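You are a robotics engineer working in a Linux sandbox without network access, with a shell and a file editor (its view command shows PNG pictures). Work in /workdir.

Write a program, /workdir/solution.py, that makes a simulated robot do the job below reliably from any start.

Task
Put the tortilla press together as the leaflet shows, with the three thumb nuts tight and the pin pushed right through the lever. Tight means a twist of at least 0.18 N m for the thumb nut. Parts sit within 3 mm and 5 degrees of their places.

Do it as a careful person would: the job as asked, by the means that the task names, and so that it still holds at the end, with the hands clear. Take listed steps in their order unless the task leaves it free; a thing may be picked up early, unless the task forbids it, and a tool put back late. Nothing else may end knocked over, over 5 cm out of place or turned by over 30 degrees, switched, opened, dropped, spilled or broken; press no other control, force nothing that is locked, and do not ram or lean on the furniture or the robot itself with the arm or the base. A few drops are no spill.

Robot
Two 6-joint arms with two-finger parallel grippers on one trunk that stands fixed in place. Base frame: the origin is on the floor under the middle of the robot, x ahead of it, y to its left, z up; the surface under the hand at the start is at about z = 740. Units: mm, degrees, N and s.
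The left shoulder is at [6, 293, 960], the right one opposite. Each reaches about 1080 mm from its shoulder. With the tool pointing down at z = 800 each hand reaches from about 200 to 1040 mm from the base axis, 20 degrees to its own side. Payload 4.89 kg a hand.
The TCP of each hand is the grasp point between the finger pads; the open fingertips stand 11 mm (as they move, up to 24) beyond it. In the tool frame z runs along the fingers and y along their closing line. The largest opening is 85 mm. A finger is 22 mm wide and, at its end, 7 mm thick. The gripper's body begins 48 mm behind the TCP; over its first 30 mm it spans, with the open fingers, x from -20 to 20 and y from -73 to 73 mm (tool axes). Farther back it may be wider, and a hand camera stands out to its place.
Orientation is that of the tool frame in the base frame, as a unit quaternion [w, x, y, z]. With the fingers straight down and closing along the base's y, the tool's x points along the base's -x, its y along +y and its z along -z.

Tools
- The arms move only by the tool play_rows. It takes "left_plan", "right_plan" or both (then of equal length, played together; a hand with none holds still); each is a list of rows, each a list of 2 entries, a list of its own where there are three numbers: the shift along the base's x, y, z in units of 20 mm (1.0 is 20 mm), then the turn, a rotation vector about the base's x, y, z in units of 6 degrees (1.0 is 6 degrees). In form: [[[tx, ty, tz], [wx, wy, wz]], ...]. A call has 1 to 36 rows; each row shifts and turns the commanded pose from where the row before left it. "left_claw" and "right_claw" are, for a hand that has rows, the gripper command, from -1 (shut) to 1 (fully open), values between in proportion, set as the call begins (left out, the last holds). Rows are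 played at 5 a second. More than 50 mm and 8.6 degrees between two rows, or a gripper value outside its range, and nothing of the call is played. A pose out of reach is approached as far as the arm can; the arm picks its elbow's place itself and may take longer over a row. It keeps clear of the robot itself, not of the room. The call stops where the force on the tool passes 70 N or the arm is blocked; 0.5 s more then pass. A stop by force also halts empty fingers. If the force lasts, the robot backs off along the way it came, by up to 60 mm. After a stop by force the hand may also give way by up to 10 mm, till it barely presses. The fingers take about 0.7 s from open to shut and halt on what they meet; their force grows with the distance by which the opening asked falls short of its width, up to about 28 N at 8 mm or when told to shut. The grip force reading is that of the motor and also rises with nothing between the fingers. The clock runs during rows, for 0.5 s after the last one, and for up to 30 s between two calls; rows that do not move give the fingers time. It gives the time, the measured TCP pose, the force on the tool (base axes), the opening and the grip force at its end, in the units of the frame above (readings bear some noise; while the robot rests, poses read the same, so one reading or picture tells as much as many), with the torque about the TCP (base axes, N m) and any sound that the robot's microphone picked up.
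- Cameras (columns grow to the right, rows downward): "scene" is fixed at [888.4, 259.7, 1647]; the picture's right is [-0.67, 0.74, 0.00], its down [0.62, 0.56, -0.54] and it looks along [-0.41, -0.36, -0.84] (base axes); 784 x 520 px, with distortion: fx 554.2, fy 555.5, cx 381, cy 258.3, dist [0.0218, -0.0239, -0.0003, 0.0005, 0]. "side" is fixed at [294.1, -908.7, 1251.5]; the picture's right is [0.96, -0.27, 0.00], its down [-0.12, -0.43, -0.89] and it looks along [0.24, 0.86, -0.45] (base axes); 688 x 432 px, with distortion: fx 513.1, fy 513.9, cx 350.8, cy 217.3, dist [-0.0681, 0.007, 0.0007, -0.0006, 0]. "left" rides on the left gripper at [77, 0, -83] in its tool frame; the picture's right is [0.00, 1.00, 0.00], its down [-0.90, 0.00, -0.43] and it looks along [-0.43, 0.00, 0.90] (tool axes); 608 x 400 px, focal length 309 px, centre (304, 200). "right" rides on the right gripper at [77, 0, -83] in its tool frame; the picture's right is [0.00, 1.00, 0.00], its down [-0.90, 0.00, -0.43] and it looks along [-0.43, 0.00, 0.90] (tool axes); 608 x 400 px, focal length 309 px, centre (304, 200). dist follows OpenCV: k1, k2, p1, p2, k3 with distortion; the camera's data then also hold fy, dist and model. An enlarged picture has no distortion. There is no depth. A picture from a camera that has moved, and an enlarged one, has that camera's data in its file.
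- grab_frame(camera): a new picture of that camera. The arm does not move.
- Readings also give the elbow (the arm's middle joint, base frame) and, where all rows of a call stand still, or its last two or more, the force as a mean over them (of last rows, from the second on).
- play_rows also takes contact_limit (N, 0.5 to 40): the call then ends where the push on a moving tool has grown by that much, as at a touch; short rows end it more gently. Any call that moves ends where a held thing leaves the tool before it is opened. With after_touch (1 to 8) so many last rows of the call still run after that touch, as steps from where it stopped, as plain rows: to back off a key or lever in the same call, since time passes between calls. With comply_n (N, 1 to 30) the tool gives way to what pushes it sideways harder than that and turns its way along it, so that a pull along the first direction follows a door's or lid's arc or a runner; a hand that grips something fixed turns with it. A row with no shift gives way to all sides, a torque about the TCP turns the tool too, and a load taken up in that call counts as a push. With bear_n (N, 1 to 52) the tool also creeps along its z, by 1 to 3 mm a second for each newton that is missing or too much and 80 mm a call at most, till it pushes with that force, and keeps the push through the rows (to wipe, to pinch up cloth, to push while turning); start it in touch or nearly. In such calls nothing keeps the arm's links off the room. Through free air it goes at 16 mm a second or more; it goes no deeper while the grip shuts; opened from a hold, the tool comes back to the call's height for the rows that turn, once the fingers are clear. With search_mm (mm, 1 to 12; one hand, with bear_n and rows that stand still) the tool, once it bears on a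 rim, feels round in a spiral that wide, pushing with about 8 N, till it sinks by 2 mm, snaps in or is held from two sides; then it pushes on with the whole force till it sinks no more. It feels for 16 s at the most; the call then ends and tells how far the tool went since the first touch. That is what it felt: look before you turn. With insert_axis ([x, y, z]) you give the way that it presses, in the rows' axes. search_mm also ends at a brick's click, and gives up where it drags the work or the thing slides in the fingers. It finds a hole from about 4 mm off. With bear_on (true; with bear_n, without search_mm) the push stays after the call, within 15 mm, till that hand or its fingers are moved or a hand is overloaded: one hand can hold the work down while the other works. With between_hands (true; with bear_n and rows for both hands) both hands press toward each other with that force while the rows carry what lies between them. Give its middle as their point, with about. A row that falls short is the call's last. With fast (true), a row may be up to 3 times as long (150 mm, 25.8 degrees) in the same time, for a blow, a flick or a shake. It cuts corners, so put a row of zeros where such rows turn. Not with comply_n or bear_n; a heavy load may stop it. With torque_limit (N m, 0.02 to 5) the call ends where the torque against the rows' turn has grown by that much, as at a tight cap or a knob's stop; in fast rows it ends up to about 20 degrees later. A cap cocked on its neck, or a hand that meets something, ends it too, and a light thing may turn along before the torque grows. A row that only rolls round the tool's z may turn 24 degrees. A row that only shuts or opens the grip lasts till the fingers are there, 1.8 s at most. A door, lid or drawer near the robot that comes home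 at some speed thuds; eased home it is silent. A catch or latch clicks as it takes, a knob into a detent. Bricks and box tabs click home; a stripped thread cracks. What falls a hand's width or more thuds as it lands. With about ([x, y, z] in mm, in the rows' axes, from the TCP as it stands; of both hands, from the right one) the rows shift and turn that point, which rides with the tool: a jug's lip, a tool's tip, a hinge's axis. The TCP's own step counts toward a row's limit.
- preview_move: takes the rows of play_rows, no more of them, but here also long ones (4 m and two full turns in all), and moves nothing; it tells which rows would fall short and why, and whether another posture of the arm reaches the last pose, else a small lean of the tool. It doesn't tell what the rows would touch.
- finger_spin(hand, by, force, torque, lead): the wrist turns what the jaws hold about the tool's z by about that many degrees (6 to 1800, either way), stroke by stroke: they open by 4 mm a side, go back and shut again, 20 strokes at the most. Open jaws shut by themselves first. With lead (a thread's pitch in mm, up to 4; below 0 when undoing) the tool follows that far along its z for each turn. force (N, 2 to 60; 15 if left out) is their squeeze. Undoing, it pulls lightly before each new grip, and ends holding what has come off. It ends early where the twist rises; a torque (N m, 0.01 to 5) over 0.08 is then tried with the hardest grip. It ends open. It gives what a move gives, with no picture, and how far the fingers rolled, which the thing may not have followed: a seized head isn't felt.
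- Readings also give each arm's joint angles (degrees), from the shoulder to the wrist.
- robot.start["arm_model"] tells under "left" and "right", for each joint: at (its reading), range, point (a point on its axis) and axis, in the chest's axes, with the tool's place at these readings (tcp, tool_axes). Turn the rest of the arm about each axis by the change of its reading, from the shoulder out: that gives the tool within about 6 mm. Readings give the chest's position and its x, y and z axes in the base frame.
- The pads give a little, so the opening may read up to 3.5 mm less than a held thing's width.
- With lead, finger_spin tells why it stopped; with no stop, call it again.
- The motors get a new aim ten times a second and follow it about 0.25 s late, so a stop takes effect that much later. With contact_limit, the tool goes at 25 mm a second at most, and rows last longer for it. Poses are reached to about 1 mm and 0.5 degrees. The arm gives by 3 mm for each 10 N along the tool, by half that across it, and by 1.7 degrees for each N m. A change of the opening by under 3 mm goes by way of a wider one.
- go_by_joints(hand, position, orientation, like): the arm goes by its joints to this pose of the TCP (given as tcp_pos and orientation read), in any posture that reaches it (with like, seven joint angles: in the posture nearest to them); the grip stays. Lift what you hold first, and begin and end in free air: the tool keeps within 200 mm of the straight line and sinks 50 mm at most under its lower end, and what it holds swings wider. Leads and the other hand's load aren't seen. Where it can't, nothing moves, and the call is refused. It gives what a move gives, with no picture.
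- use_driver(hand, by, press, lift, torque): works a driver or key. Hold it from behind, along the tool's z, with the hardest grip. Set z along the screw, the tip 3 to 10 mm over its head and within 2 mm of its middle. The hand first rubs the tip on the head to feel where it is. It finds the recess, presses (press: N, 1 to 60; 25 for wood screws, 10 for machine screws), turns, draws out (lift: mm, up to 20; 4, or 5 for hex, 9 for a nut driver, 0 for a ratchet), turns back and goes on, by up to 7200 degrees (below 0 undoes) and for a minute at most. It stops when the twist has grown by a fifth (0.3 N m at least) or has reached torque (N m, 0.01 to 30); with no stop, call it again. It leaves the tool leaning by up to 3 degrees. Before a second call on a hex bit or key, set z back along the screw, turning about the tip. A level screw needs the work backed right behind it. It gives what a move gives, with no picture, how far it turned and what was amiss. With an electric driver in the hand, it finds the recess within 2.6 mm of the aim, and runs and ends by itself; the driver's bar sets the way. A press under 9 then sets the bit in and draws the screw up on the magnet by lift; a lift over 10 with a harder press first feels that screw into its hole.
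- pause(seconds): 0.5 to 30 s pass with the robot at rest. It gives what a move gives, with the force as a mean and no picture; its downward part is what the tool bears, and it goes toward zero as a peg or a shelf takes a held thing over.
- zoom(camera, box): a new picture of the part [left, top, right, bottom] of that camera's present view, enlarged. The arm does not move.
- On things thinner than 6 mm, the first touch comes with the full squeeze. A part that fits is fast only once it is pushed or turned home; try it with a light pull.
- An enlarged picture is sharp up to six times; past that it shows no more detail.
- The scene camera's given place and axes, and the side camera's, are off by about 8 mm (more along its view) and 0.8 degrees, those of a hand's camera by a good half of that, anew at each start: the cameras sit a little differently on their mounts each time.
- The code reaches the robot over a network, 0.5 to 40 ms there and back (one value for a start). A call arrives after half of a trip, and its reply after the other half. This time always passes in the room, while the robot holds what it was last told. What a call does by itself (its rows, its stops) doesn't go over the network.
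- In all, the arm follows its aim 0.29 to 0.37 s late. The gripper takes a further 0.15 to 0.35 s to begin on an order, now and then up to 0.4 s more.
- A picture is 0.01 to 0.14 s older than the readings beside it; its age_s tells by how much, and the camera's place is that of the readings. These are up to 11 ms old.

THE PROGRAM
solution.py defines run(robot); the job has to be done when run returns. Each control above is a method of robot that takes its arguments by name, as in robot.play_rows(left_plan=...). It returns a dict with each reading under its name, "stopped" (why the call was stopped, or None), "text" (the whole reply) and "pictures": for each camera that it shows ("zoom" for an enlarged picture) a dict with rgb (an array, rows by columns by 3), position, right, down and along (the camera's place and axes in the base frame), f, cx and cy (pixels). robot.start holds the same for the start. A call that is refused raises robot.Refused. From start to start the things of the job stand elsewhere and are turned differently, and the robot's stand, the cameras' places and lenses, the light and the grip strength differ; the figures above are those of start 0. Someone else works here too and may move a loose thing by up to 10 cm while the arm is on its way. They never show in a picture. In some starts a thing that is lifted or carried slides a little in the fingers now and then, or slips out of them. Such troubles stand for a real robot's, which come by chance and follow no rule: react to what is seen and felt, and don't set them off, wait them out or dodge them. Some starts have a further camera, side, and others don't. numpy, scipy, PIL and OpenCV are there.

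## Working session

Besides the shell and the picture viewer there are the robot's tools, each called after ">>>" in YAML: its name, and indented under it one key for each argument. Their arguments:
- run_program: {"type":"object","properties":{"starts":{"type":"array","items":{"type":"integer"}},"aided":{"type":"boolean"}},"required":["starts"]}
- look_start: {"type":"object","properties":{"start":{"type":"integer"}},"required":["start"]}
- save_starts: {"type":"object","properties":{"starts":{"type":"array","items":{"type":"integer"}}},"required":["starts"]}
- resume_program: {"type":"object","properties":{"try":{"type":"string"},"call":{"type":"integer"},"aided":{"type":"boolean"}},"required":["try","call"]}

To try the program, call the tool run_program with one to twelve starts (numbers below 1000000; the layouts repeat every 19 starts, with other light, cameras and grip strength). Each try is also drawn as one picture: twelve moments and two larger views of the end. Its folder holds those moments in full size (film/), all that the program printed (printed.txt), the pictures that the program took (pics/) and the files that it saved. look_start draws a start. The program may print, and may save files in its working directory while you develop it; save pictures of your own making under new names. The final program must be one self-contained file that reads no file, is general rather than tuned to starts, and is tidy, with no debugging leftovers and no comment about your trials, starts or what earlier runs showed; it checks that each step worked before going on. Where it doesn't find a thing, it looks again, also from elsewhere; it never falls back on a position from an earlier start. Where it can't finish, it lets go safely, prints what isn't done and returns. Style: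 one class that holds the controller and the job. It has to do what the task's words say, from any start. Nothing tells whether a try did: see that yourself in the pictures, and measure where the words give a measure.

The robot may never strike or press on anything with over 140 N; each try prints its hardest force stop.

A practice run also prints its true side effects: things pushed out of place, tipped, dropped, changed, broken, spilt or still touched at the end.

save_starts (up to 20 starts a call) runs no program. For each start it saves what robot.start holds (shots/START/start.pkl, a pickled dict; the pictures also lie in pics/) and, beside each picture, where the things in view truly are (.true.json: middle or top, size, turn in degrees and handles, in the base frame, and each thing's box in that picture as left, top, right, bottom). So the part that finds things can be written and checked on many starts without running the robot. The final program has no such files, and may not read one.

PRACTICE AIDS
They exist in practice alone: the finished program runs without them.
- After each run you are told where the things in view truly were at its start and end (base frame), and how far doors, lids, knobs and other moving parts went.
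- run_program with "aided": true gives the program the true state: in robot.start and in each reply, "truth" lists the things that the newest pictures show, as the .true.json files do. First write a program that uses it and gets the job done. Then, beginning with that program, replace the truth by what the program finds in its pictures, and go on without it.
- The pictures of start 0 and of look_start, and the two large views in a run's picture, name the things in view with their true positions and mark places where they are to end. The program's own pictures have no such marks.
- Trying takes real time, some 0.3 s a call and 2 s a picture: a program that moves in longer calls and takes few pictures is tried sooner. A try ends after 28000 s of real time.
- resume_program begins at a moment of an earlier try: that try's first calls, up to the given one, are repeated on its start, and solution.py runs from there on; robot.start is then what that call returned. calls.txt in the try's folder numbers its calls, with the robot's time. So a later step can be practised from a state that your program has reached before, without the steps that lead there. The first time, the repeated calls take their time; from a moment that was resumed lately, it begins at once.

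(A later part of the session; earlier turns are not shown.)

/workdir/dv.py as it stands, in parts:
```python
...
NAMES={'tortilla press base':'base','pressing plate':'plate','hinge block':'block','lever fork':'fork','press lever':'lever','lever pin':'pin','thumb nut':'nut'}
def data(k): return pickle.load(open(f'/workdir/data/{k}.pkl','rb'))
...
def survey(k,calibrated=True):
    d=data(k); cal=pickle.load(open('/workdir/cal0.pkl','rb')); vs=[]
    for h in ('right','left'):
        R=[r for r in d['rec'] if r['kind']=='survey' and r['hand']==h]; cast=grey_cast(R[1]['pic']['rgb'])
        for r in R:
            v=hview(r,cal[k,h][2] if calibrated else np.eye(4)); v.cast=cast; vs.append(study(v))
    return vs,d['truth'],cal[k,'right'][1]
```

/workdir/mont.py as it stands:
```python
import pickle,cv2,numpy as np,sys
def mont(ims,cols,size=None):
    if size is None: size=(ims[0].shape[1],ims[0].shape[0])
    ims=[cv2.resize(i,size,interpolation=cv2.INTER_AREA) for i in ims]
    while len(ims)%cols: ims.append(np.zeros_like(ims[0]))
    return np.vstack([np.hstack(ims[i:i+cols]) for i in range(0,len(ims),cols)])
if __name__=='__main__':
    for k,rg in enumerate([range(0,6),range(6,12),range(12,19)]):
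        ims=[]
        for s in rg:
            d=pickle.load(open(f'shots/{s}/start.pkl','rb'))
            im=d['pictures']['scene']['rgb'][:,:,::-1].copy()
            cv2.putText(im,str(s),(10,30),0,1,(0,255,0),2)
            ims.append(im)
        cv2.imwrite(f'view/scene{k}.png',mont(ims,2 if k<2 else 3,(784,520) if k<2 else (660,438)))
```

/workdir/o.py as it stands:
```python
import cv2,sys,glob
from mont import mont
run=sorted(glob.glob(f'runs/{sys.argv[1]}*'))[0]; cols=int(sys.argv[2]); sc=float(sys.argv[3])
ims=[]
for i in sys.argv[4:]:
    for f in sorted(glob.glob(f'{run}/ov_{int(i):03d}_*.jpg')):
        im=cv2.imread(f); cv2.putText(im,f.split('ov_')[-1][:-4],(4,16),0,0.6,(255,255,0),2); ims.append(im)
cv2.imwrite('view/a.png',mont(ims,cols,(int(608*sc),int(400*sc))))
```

```bash
cd /workdir; cat runs/020_start21/log.txt | cut -c1-260; tail -3 runs/020_start21/calls.txt; python3 o.py 020 3 0.8 $(seq 1 9)
```

```text
look pin [ 539.62 -202.    766.42][-0.31 -0.   89.85] 0.78
pin [ 539.62 -202.    766.42][-0.15  0.15 89.85]
  settle [ 0.26 -0.18  0.    0.15  0.12  0.24]
  settle [ 1.16 -0.68  0.    0.15  0.12  0.24]
  settle [0.86 0.02 0.   0.15 0.12 0.24]
  settle [-0.74  0.52  0.    0.15  0.12  0.24]
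  settle [-0.24 -0.18  0.    0.15  0.12  0.24]
 at grasp [-0.24 -0.18  0.86  0.15  0.12  0.24] (array([ 0.1, -0.8,  0.2]), [0.01, 0.0, 0.02], 33.0, 0.0, 967.8)
 shut (array([ 0.2,  0.3, -0.8]), [0.02, -0.06, 0.0], 18.9, 39.9, 969.5)
 lifted (array([-0.4,  0.6,  0.1]), [-0.03, 0.01, 0.02], 18.9, 40.2, 970.9)
 lifted (array([ 0. ,  0.5, -0.4]), [0.02, -0.01, 0.0], 18.9, 39.5, 972.3)
 inhand pin [-3.05  0.02  1.33 -0.01 -0.76 -0.3 ] 0.8 centre [-35.85   0.43  16.76]
 inhand pin [ 1.09 -0.11 -0.96  0.04  0.05 -0.15] 0.77 centre [-34.76   0.32  15.8 ]
  settle [-0.71  0.02  1.49 -0.03  0.19 -0.27]
  settle [-0.51  0.01  0.49 -0.03  0.19 -0.27]
  settle [ 0.18 -0.    0.59 -0.03  0.19 -0.27]
push [-58.09   0.18  -0.15] None [-0.6  0.6 -0.4] [-0.01, 0.01, -0.01] 18.9 40.2 980.8 []
push [-52.6    0.5   -0.85] None [ 0.3  0.3 -0.6] [-0.02, 0.0, -0.02] 18.9 39.9 982.0 []
push [-48.39   0.    -0.95] None [1.6 0.  0.4] [-0.02, -0.01, -0.08] 18.9 39.9 983.3 []
push [-42.69  -0.08  -1.35] None [2.3 0.1 0.1] [-0.03, -0.06, -0.14] 18.9 39.8 984.5 []
push [-37.66  -0.03  -0.8 ] None [ 4.1 -1.1 -0.9] [-0.03, -0.06, -0.19] 18.9 39.7 985.8 []
push [-32.71  -0.08  -1.06] None [ 2.  -0.1 -0.1] [-0.03, -0.04, -0.13] 18.9 39.2 987.0 []
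push [-26.9   -0.27  -0.66] None [ 0.3  0.4 -0.9] [-0.02, -0.03, -0.04] 18.9 40.1 988.3 []
push [-22.75  -0.02  -0.9 ] None [ 3.3 -0.6 -0.9] [-0.04, -0.08, -0.12] 18.9 40.0 989.5 []
push [-16.87  -0.2   -1.02] None [ 3.1 -1.7  0.1] [-0.03, -0.04, -0.1] 18.9 39.7 990.8 []
push [-12.    -0.27  -0.44] None [ 4.7 -2.2 -1.7] [-0.06, -0.07, -0.07] 18.9 40.0 992.1 []
push [-7.55 -0.17 -0.4 ] None [ 6.2 -2.6  0.2] [-0.07, -0.1, -0.12] 18.9 39.9 993.3 []
push [-2.25 -0.12 -1.6 ] None [ 5.6 -2.4  0.2] [-0.04, -0.06, -0.09] 18.9 39.8 994.6 []
push [ 2.44 -0.53 -0.81] None [ 6.3 -4.1 -0.3] [-0.05, -0.07, 0.0] 18.9 39.9 995.9 []
push [ 6.72  0.76 -0.81] None [ 1.  -7.8  1. ] [-0.03, -0.03, -0.14] 18.9 39.7 997.1 []
428 995.9 s play_rows
429 997.1 s play_rows
430 997.1 s grab_frame
```

View /workdir/view/a.png

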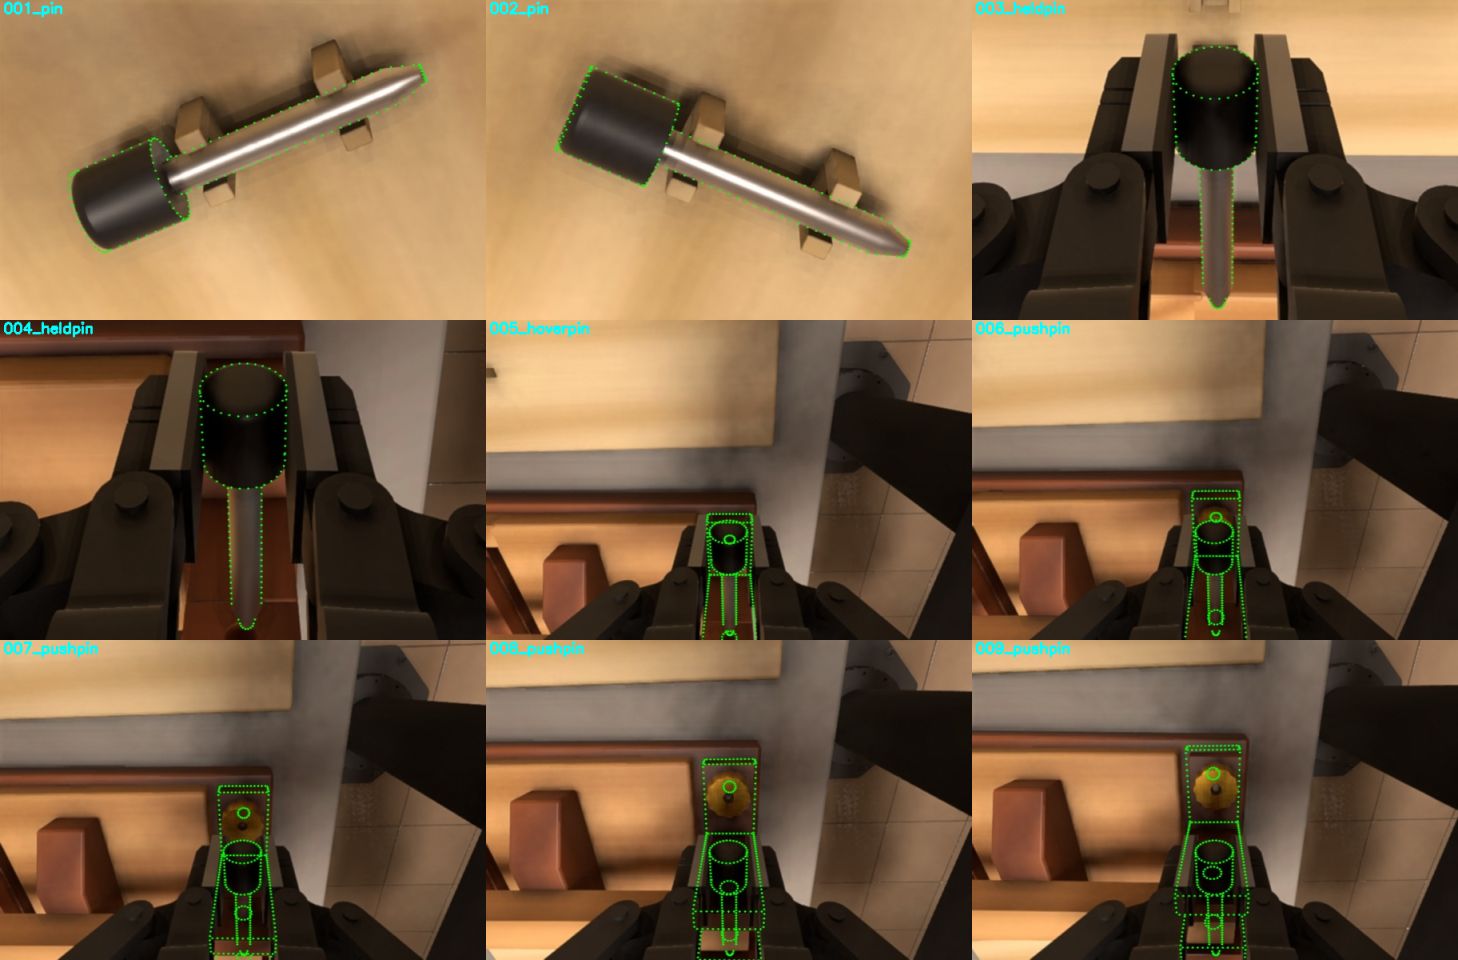

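```bash
cd /workdir; cat > t10.py <<'E'
from dv import *
ims=[]
for k in (3,5,13,11):
    ims.append(cv2.imread(glob.glob(f'shots/{k}/pics/*scene.png')[0]))
cv2.imwrite('view/a.png',mont(ims,2,(784,520)))
for k in range(19):
    t={x['name']:x for x in data(k)['truth']}
    b=t['tortilla press base']; l=t.get('press leaflet')
    print(k,b['centre'][:2],b['yaw'],'leaflet',l and (l['centre'],l['size'],l['yaw']),[ (t[n]['centre'][:2],t[n]['yaw']) for n in ('plain parts board','notched parts board')], set(t)-set(NAMES)-{'plain parts board','notched parts board','press leaflet'})
E
python3 t10.py
```

```text
0 [566.0, -19.0] -90.0 leaflet ([891.0, -51.0, 873.0], [420.0, 193.0, 265.0], -87.0) [([538.0, 203.0], -86.0), ([554.0, -263.0], -89.0)] set()
1 [499.0, -22.0] -91.0 leaflet ([823.0, -67.0, 873.0], [420.0, 193.0, 265.0], -99.0) [([476.0, 206.0], -92.0), ([503.0, -283.0], -96.0)] set()
2 [493.0, 16.0] -91.0 leaflet ([817.0, -36.0, 873.0], [420.0, 193.0, 265.0], -99.0) [([494.0, 254.0], -88.0), ([501.0, -220.0], -90.0)] set()
3 [688.0, 38.0] -87.0 leaflet ([987.0, -16.0, 873.0], [420.0, 193.0, 265.0], -82.0) [([651.0, 270.0], -90.0), ([650.0, -246.0], -86.0)] set()
4 [629.0, 44.0] -87.0 leaflet ([1007.0, -27.0, 873.0], [420.0, 193.0, 265.0], -97.0) [([630.0, 263.0], -90.0), ([651.0, -220.0], -90.0)] set()
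5 [706.0, -50.0] -92.0 leaflet ([1006.0, -77.0, 873.0], [420.0, 193.0, 265.0], -98.0) [([651.0, 170.0], -90.0), ([651.0, -320.0], -90.0)] {'laundry tray', 'linen caddy'}
6 [620.0, -16.0] 81.0 leaflet ([961.0, -28.0, 873.0], [420.0, 193.0, 265.0], -91.0) [([601.0, 220.0], -90.0), ([617.0, -261.0], -93.0)] set()
7 [452.0, -2.0] -91.0 leaflet ([840.0, -37.0, 873.0], [420.0, 193.0, 265.0], -91.0) [([501.0, 208.0], -90.0), ([502.0, -268.0], -89.0)] set()
8 [617.0, -71.0] 87.0 leaflet ([937.0, -172.0, 873.0], [420.0, 193.0, 265.0], -85.0) [([601.0, 170.0], -90.0), ([606.0, -314.0], -93.0)] set()
9 [619.0, 76.0] -89.0 leaflet ([905.0, 29.0, 873.0], [420.0, 193.0, 265.0], -94.0) [([540.0, 304.0], -87.0), ([558.0, -181.0], -84.0)] set()
10 [581.0, 80.0] -92.0 leaflet ([924.0, 13.0, 873.0], [420.0, 193.0, 265.0], -78.0) [([595.0, 297.0], -90.0), ([610.0, -167.0], -91.0)] set()
11 [702.0, 61.0] 94.0 leaflet ([956.0, 29.0, 873.0], [420.0, 193.0, 265.0], -89.0) [([651.0, 320.0], -90.0), ([650.0, -179.0], -87.0)] {'linen caddy'}
12 [595.0, 71.0] -88.0 leaflet ([900.0, 9.0, 873.0], [420.0, 193.0, 265.0], -91.0) [([595.0, 296.0], -88.0), ([602.0, -167.0], -93.0)] set()
13 [573.0, 20.0] -89.0 leaflet ([955.0, -43.0, 873.0], [420.0, 193.0, 265.0], -84.0) [([583.0, 248.0], -89.0), ([594.0, -228.0], -87.0)] set()
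14 [550.0, 68.0] -85.0 leaflet ([845.0, -34.0, 873.0], [420.0, 193.0, 265.0], -87.0) [([482.0, 300.0], -91.0), ([506.0, -168.0], -90.0)] set()
15 [642.0, -62.0] -94.0 leaflet ([932.0, -75.0, 873.0], [420.0, 193.0, 265.0], -93.0) [([584.0, 169.0], -90.0), ([615.0, -333.0], -87.0)] set()
16 [436.0, 80.0] -88.0 leaflet ([788.0, 17.0, 873.0], [420.0, 193.0, 265.0], -83.0) [([429.0, 305.0], -86.0), ([451.0, -170.0], -90.0)] set()
17 [491.0, -15.0] -90.0 leaflet ([832.0, -68.0, 873.0], [420.0, 193.0, 265.0], -79.0) [([478.0, 215.0], -89.0), ([498.0, -274.0], -89.0)] set()
18 [491.0, 25.0] -94.0 leaflet ([818.0, 30.0, 873.0], [420.0, 193.0, 265.0], -91.0) [([501.0, 270.0], -90.0), ([516.0, -224.0], -89.0)] set()
```

View /workdir/view/a.png

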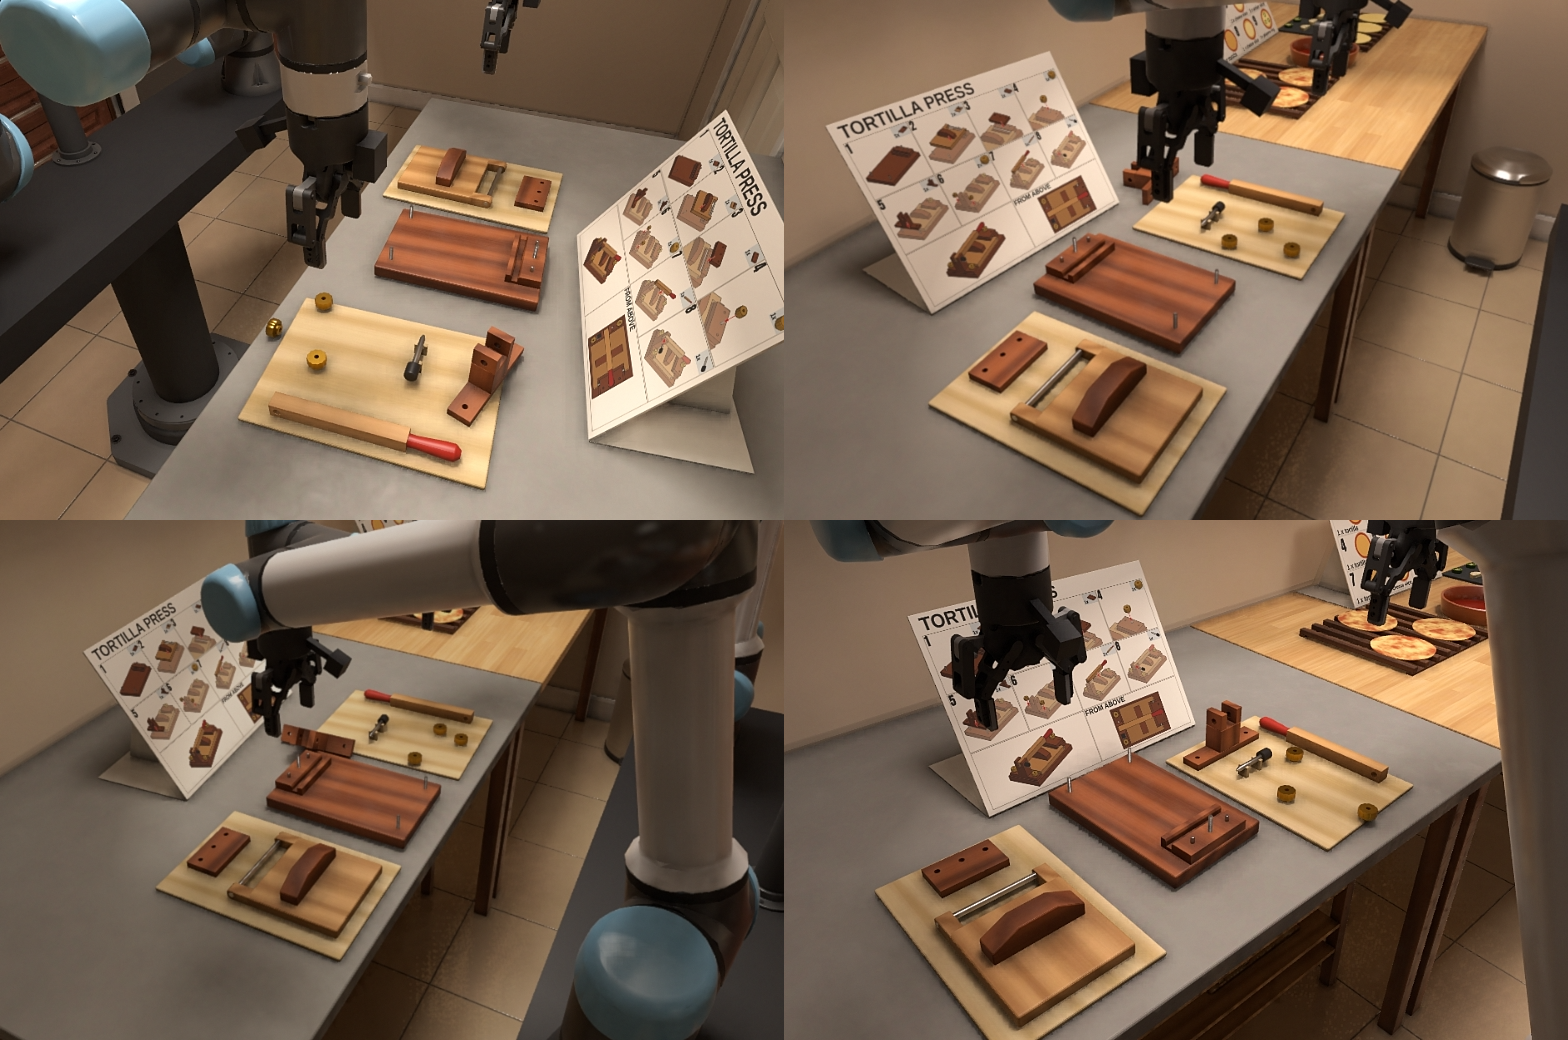

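```bash
cd /workdir; cat > t10.py <<'E'
from dv import *
ims=[]
for k in (5,11):
    print([x for x in data(k)['truth'] if x['name'] in ('laundry tray','linen caddy','lever fork')])
    vs,_,_=survey(k); ims+=[np.clip(v.rgb[:,:,::-1],0,255).astype(np.uint8) for v in vs]
cv2.imwrite('view/a.png',mont(ims,3,(520,342)))
ims=[cv2.imread(f) for f in sorted(glob.glob('shots/*/pics/*side.png'))][:12]
print(sorted(glob.glob('shots/*/pics/*side.png')))
cv2.imwrite('view/b.png',mont(ims,3,(520,330)))
E
python3 t10.py
```

```text
[{'name': 'lever fork', 'centre': [878.0, -364.0, 757.0], 'size': [152.0, 34.0, 80.0], 'yaw': 96.0, 'tilt': 90, 'foot_top_z': [740.0, 774.0]}, {'name': 'linen caddy', 'centre': [736.0, -400.0, 595.0], 'size': [346.0, 376.0, 40.0], 'yaw': -90.0, 'tilt': 0, 'foot_top_z': [575.0, 615.0]}, {'name': 'laundry tray', 'centre': [742.0, 225.0, 586.0], 'size': [290.0, 340.0, 22.0], 'yaw': -86.0, 'tilt': 0, 'foot_top_z': [575.0, 597.0]}]
[{'name': 'lever fork', 'centre': [764.0, -148.0, 788.0], 'size': [152.0, 34.0, 80.0], 'yaw': -87.0, 'tilt': 0, 'foot_top_z': [748.0, 828.0]}, {'name': 'linen caddy', 'centre': [736.0, -250.0, 595.0], 'size': [346.0, 376.0, 40.0], 'yaw': -90.0, 'tilt': 0, 'foot_top_z': [575.0, 615.0]}]
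['shots/0/pics/000_side.png', 'shots/1/pics/000_side.png', 'shots/10/pics/000_side.png', 'shots/11/pics/000_side.png', 'shots/12/pics/000_side.png', 'shots/13/pics/000_side.png', 'shots/14/pics/000_side.png', 'shots/15/pics/000_side.png', 'shots/16/pics/000_side.png', 'shots/17/pics/000_side.png', 'shots/18/pics/000_side.png', 'shots/2/pics/000_side.png', 'shots/3/pics/000_side.png', 'shots/4/pics/000_side.png', 'shots/5/pics/000_side.png', 'shots/6/pics/000_side.png', 'shots/7/pics/000_side.png', 'shots/8/pics/000_side.png', 'shots/9/pics/000_side.png']
```

View /workdir/view/a.png

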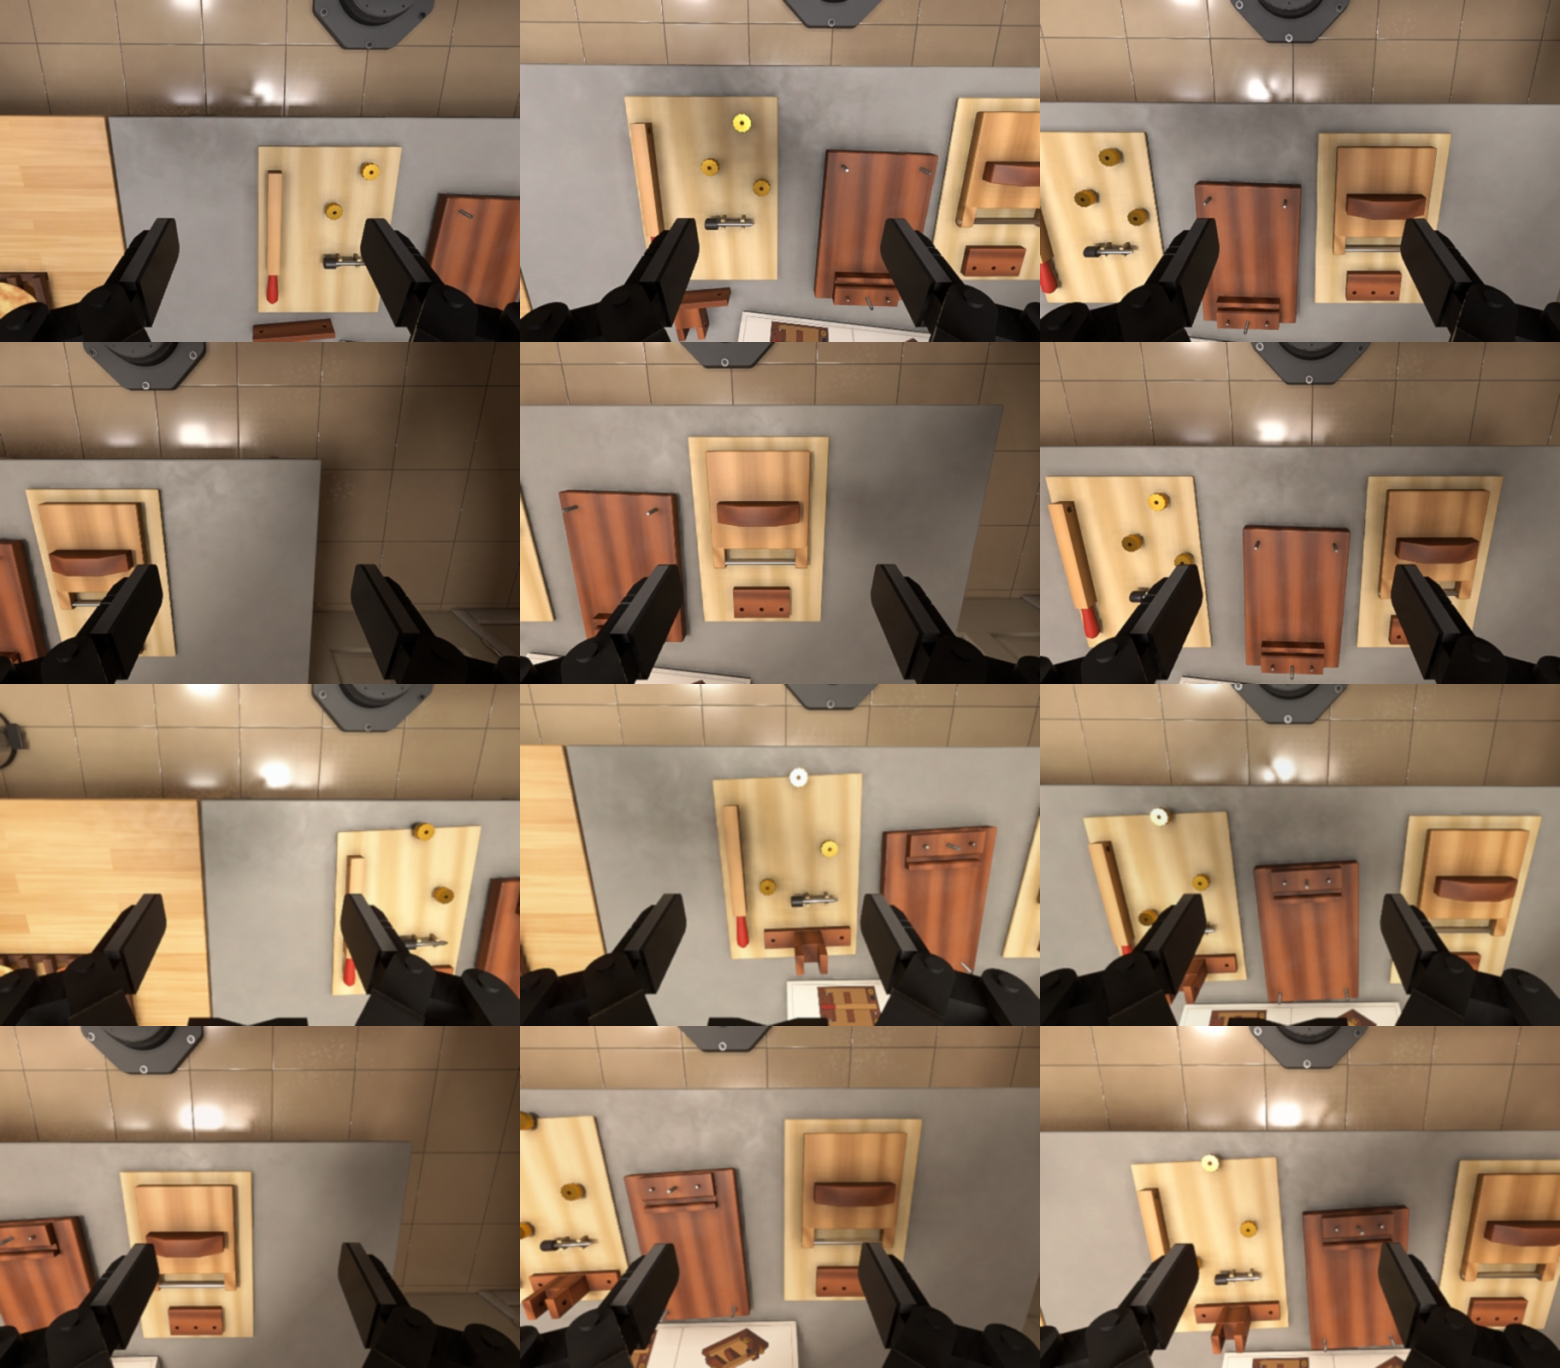

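View /workdir/view/b.png

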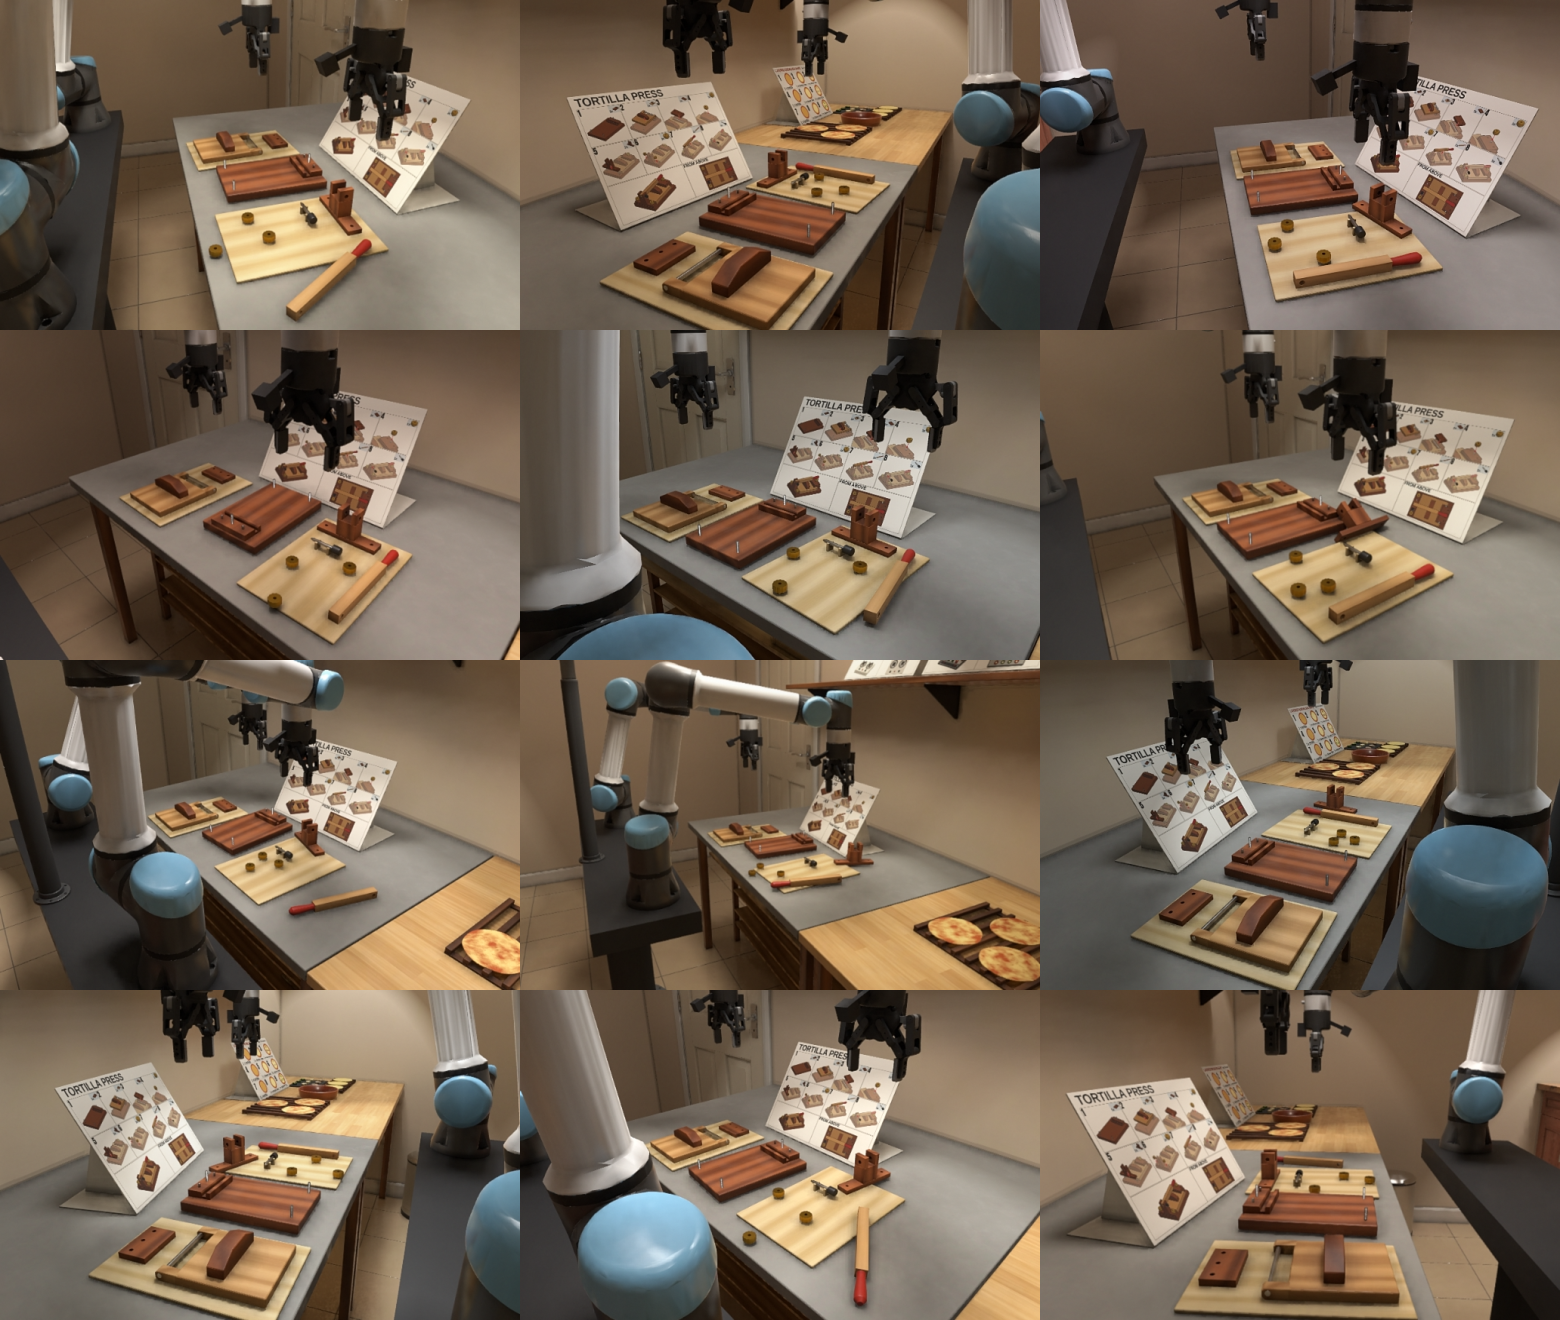

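```bash
cd /workdir; python3 - <<'E'
import cv2
im=cv2.imread('shots/16/pics/000_side.png'); im=cv2.resize(im,None,fx=2,fy=2,interpolation=cv2.INTER_CUBIC)
for x in range(0,1376,100): cv2.line(im,(x,0),(x,8),(0,255,0)); cv2.putText(im,str(x//2),(x,20),0,.4,(0,255,0))
for y in range(0,864,100): cv2.line(im,(1368,y),(1376,y),(0,255,0)); cv2.putText(im,str(y//2),(1335,y+4),0,.4,(0,255,0))
cv2.imwrite('view/a.png',im)
E
cat shots/16/pics/000_side.json
```

```text
{"position": [65.8, 750.5, 1176.7], "right": [-0.8949, -0.4463, 0.0], "down": [-0.1727, 0.3463, -0.9221], "along": [0.4115, -0.8252, -0.3869], "f": 488.1, "cx": 350.8, "cy": 217.3, "fy": 488.8, "dist": [-0.0681, 0.007, 0.0007, -0.0006, 0], "model": "radial", "age_s": 0.066}
```

View /workdir/view/a.png

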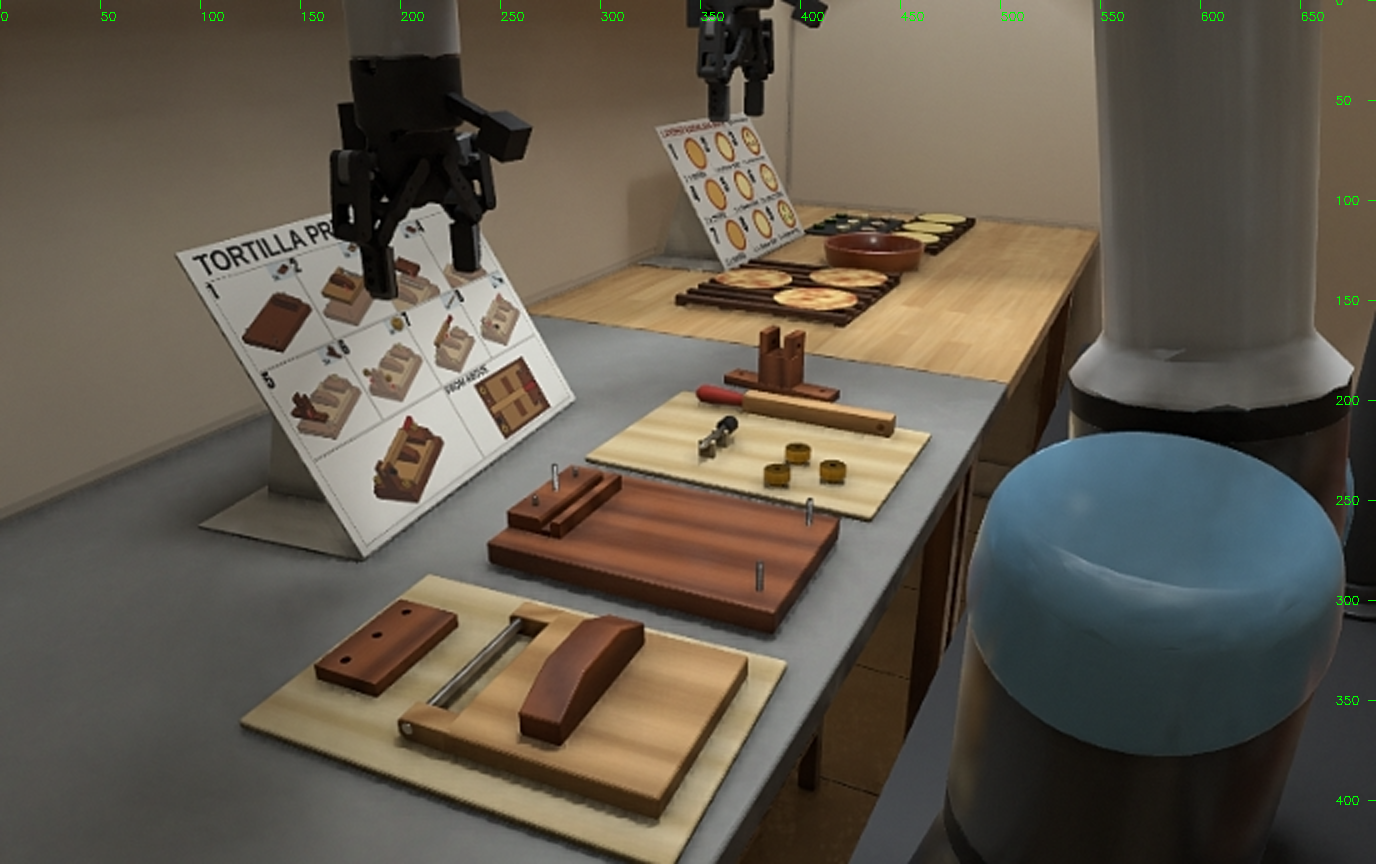

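```bash
cd /workdir; python3 - <<'E'
import cv2
im=cv2.imread('shots/15/pics/000_side.png'); im=cv2.resize(im,None,fx=2,fy=2,interpolation=cv2.INTER_CUBIC)
for x in range(0,1376,100): cv2.line(im,(x,0),(x,8),(0,255,0)); cv2.putText(im,str(x//2),(x,20),0,.4,(0,255,0))
for y in range(0,864,100): cv2.line(im,(1368,y),(1376,y),(0,255,0)); cv2.putText(im,str(y//2),(1335,y+4),0,.4,(0,255,0))
cv2.imwrite('view/a.png',im)
E
cat shots/15/pics/000_side.json
```

```text
{"position": [-96.2, -1554.9, 1334.0], "right": [0.8924, -0.4512, 0.0], "down": [-0.1269, -0.2509, -0.9597], "along": [0.433, 0.8564, -0.2812], "f": 550.1, "cx": 350.8, "cy": 217.3, "fy": 551.0, "dist": [-0.0681, 0.007, 0.0007, -0.0006, 0], "model": "radial", "age_s": 0.038}
```

View /workdir/view/a.png

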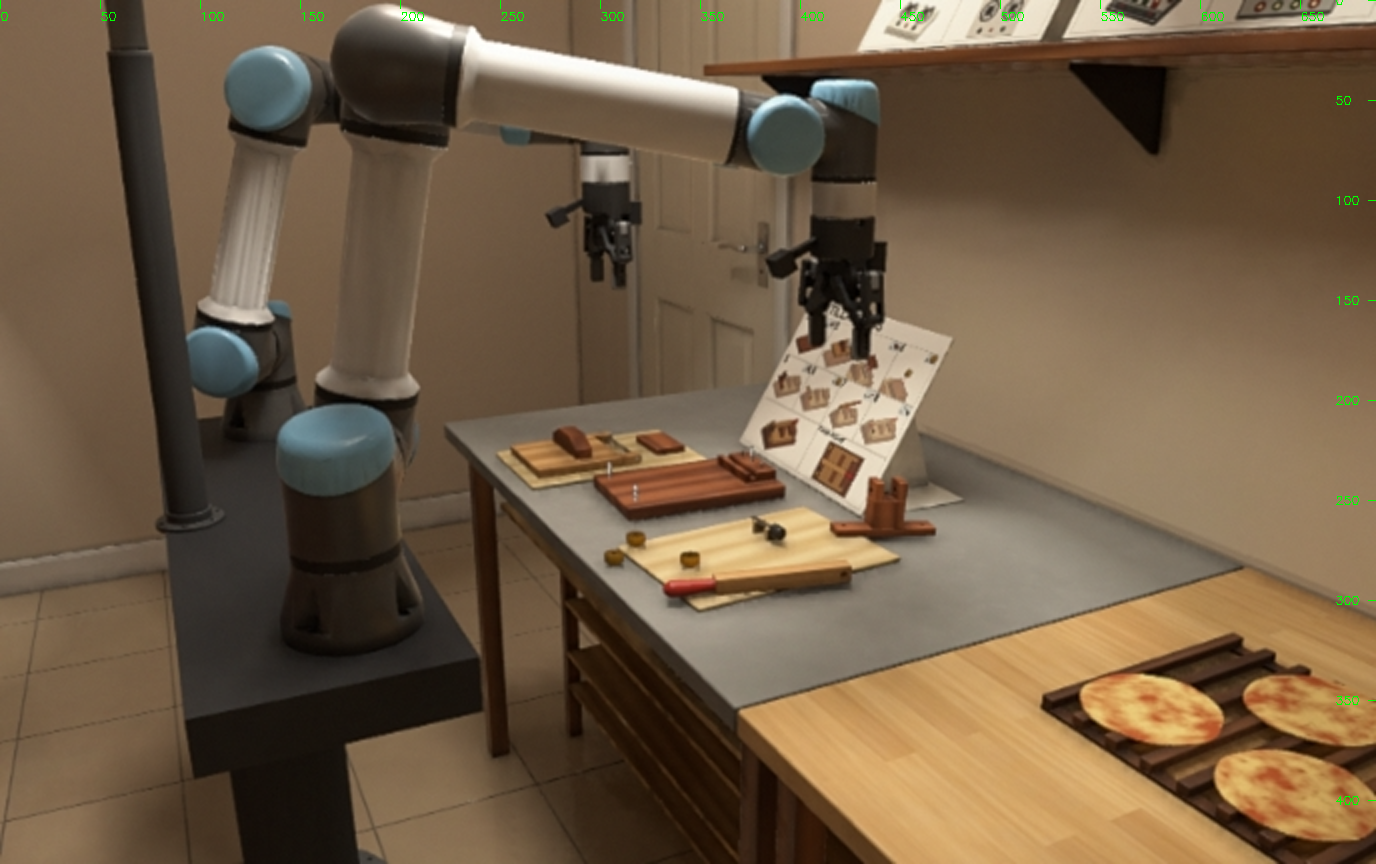

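```bash
cd /workdir; python3 - <<'E'
import cv2,json,numpy as np
p=json.load(open('shots/15/pics/000_side.json'))
K=np.array([[p['f'],0,p['cx']],[0,p['fy'],p['cy']],[0,0,1]]);R=np.c_[p['right'],p['down'],p['along']];o=np.array(p['position'])
def ray(u,v):
    n=cv2.undistortPoints(np.array([[[u/2,v/2]]],float),K,np.array(p['dist'],float))[0,0]; return R@[*n,1]
def hit(u,v,ax,val): r=ray(u,v); return (o+r*(val-o[ax])/r[ax]).round()
print('table front',hit(738,712,2,740),hit(445,423,2,740),'back',hit(1240,568,2,740))
w=hit(1240,568,2,740)[0]+20
b=hit(1165,68,0,w); print('bracket',b,hit(1158,155,0,w),hit(1070,65,1,b[1]))
print('shelf front',hit(705,72,2,b[2]),hit(1370,45,2,b[2]))
print('wrist top',hit(845,82,1,-385))
E
```

```text
table front [ 392. -673.  740.] [398. 559. 740.] back [1186. -661.  740.]
bracket [1206. -423. 1402.] [1206. -426. 1283.] [1024. -423. 1400.]
shelf front [ 778.  162. 1402.] [ 902. -918. 1402.]
wrist top [ 692. -385. 1372.]
```

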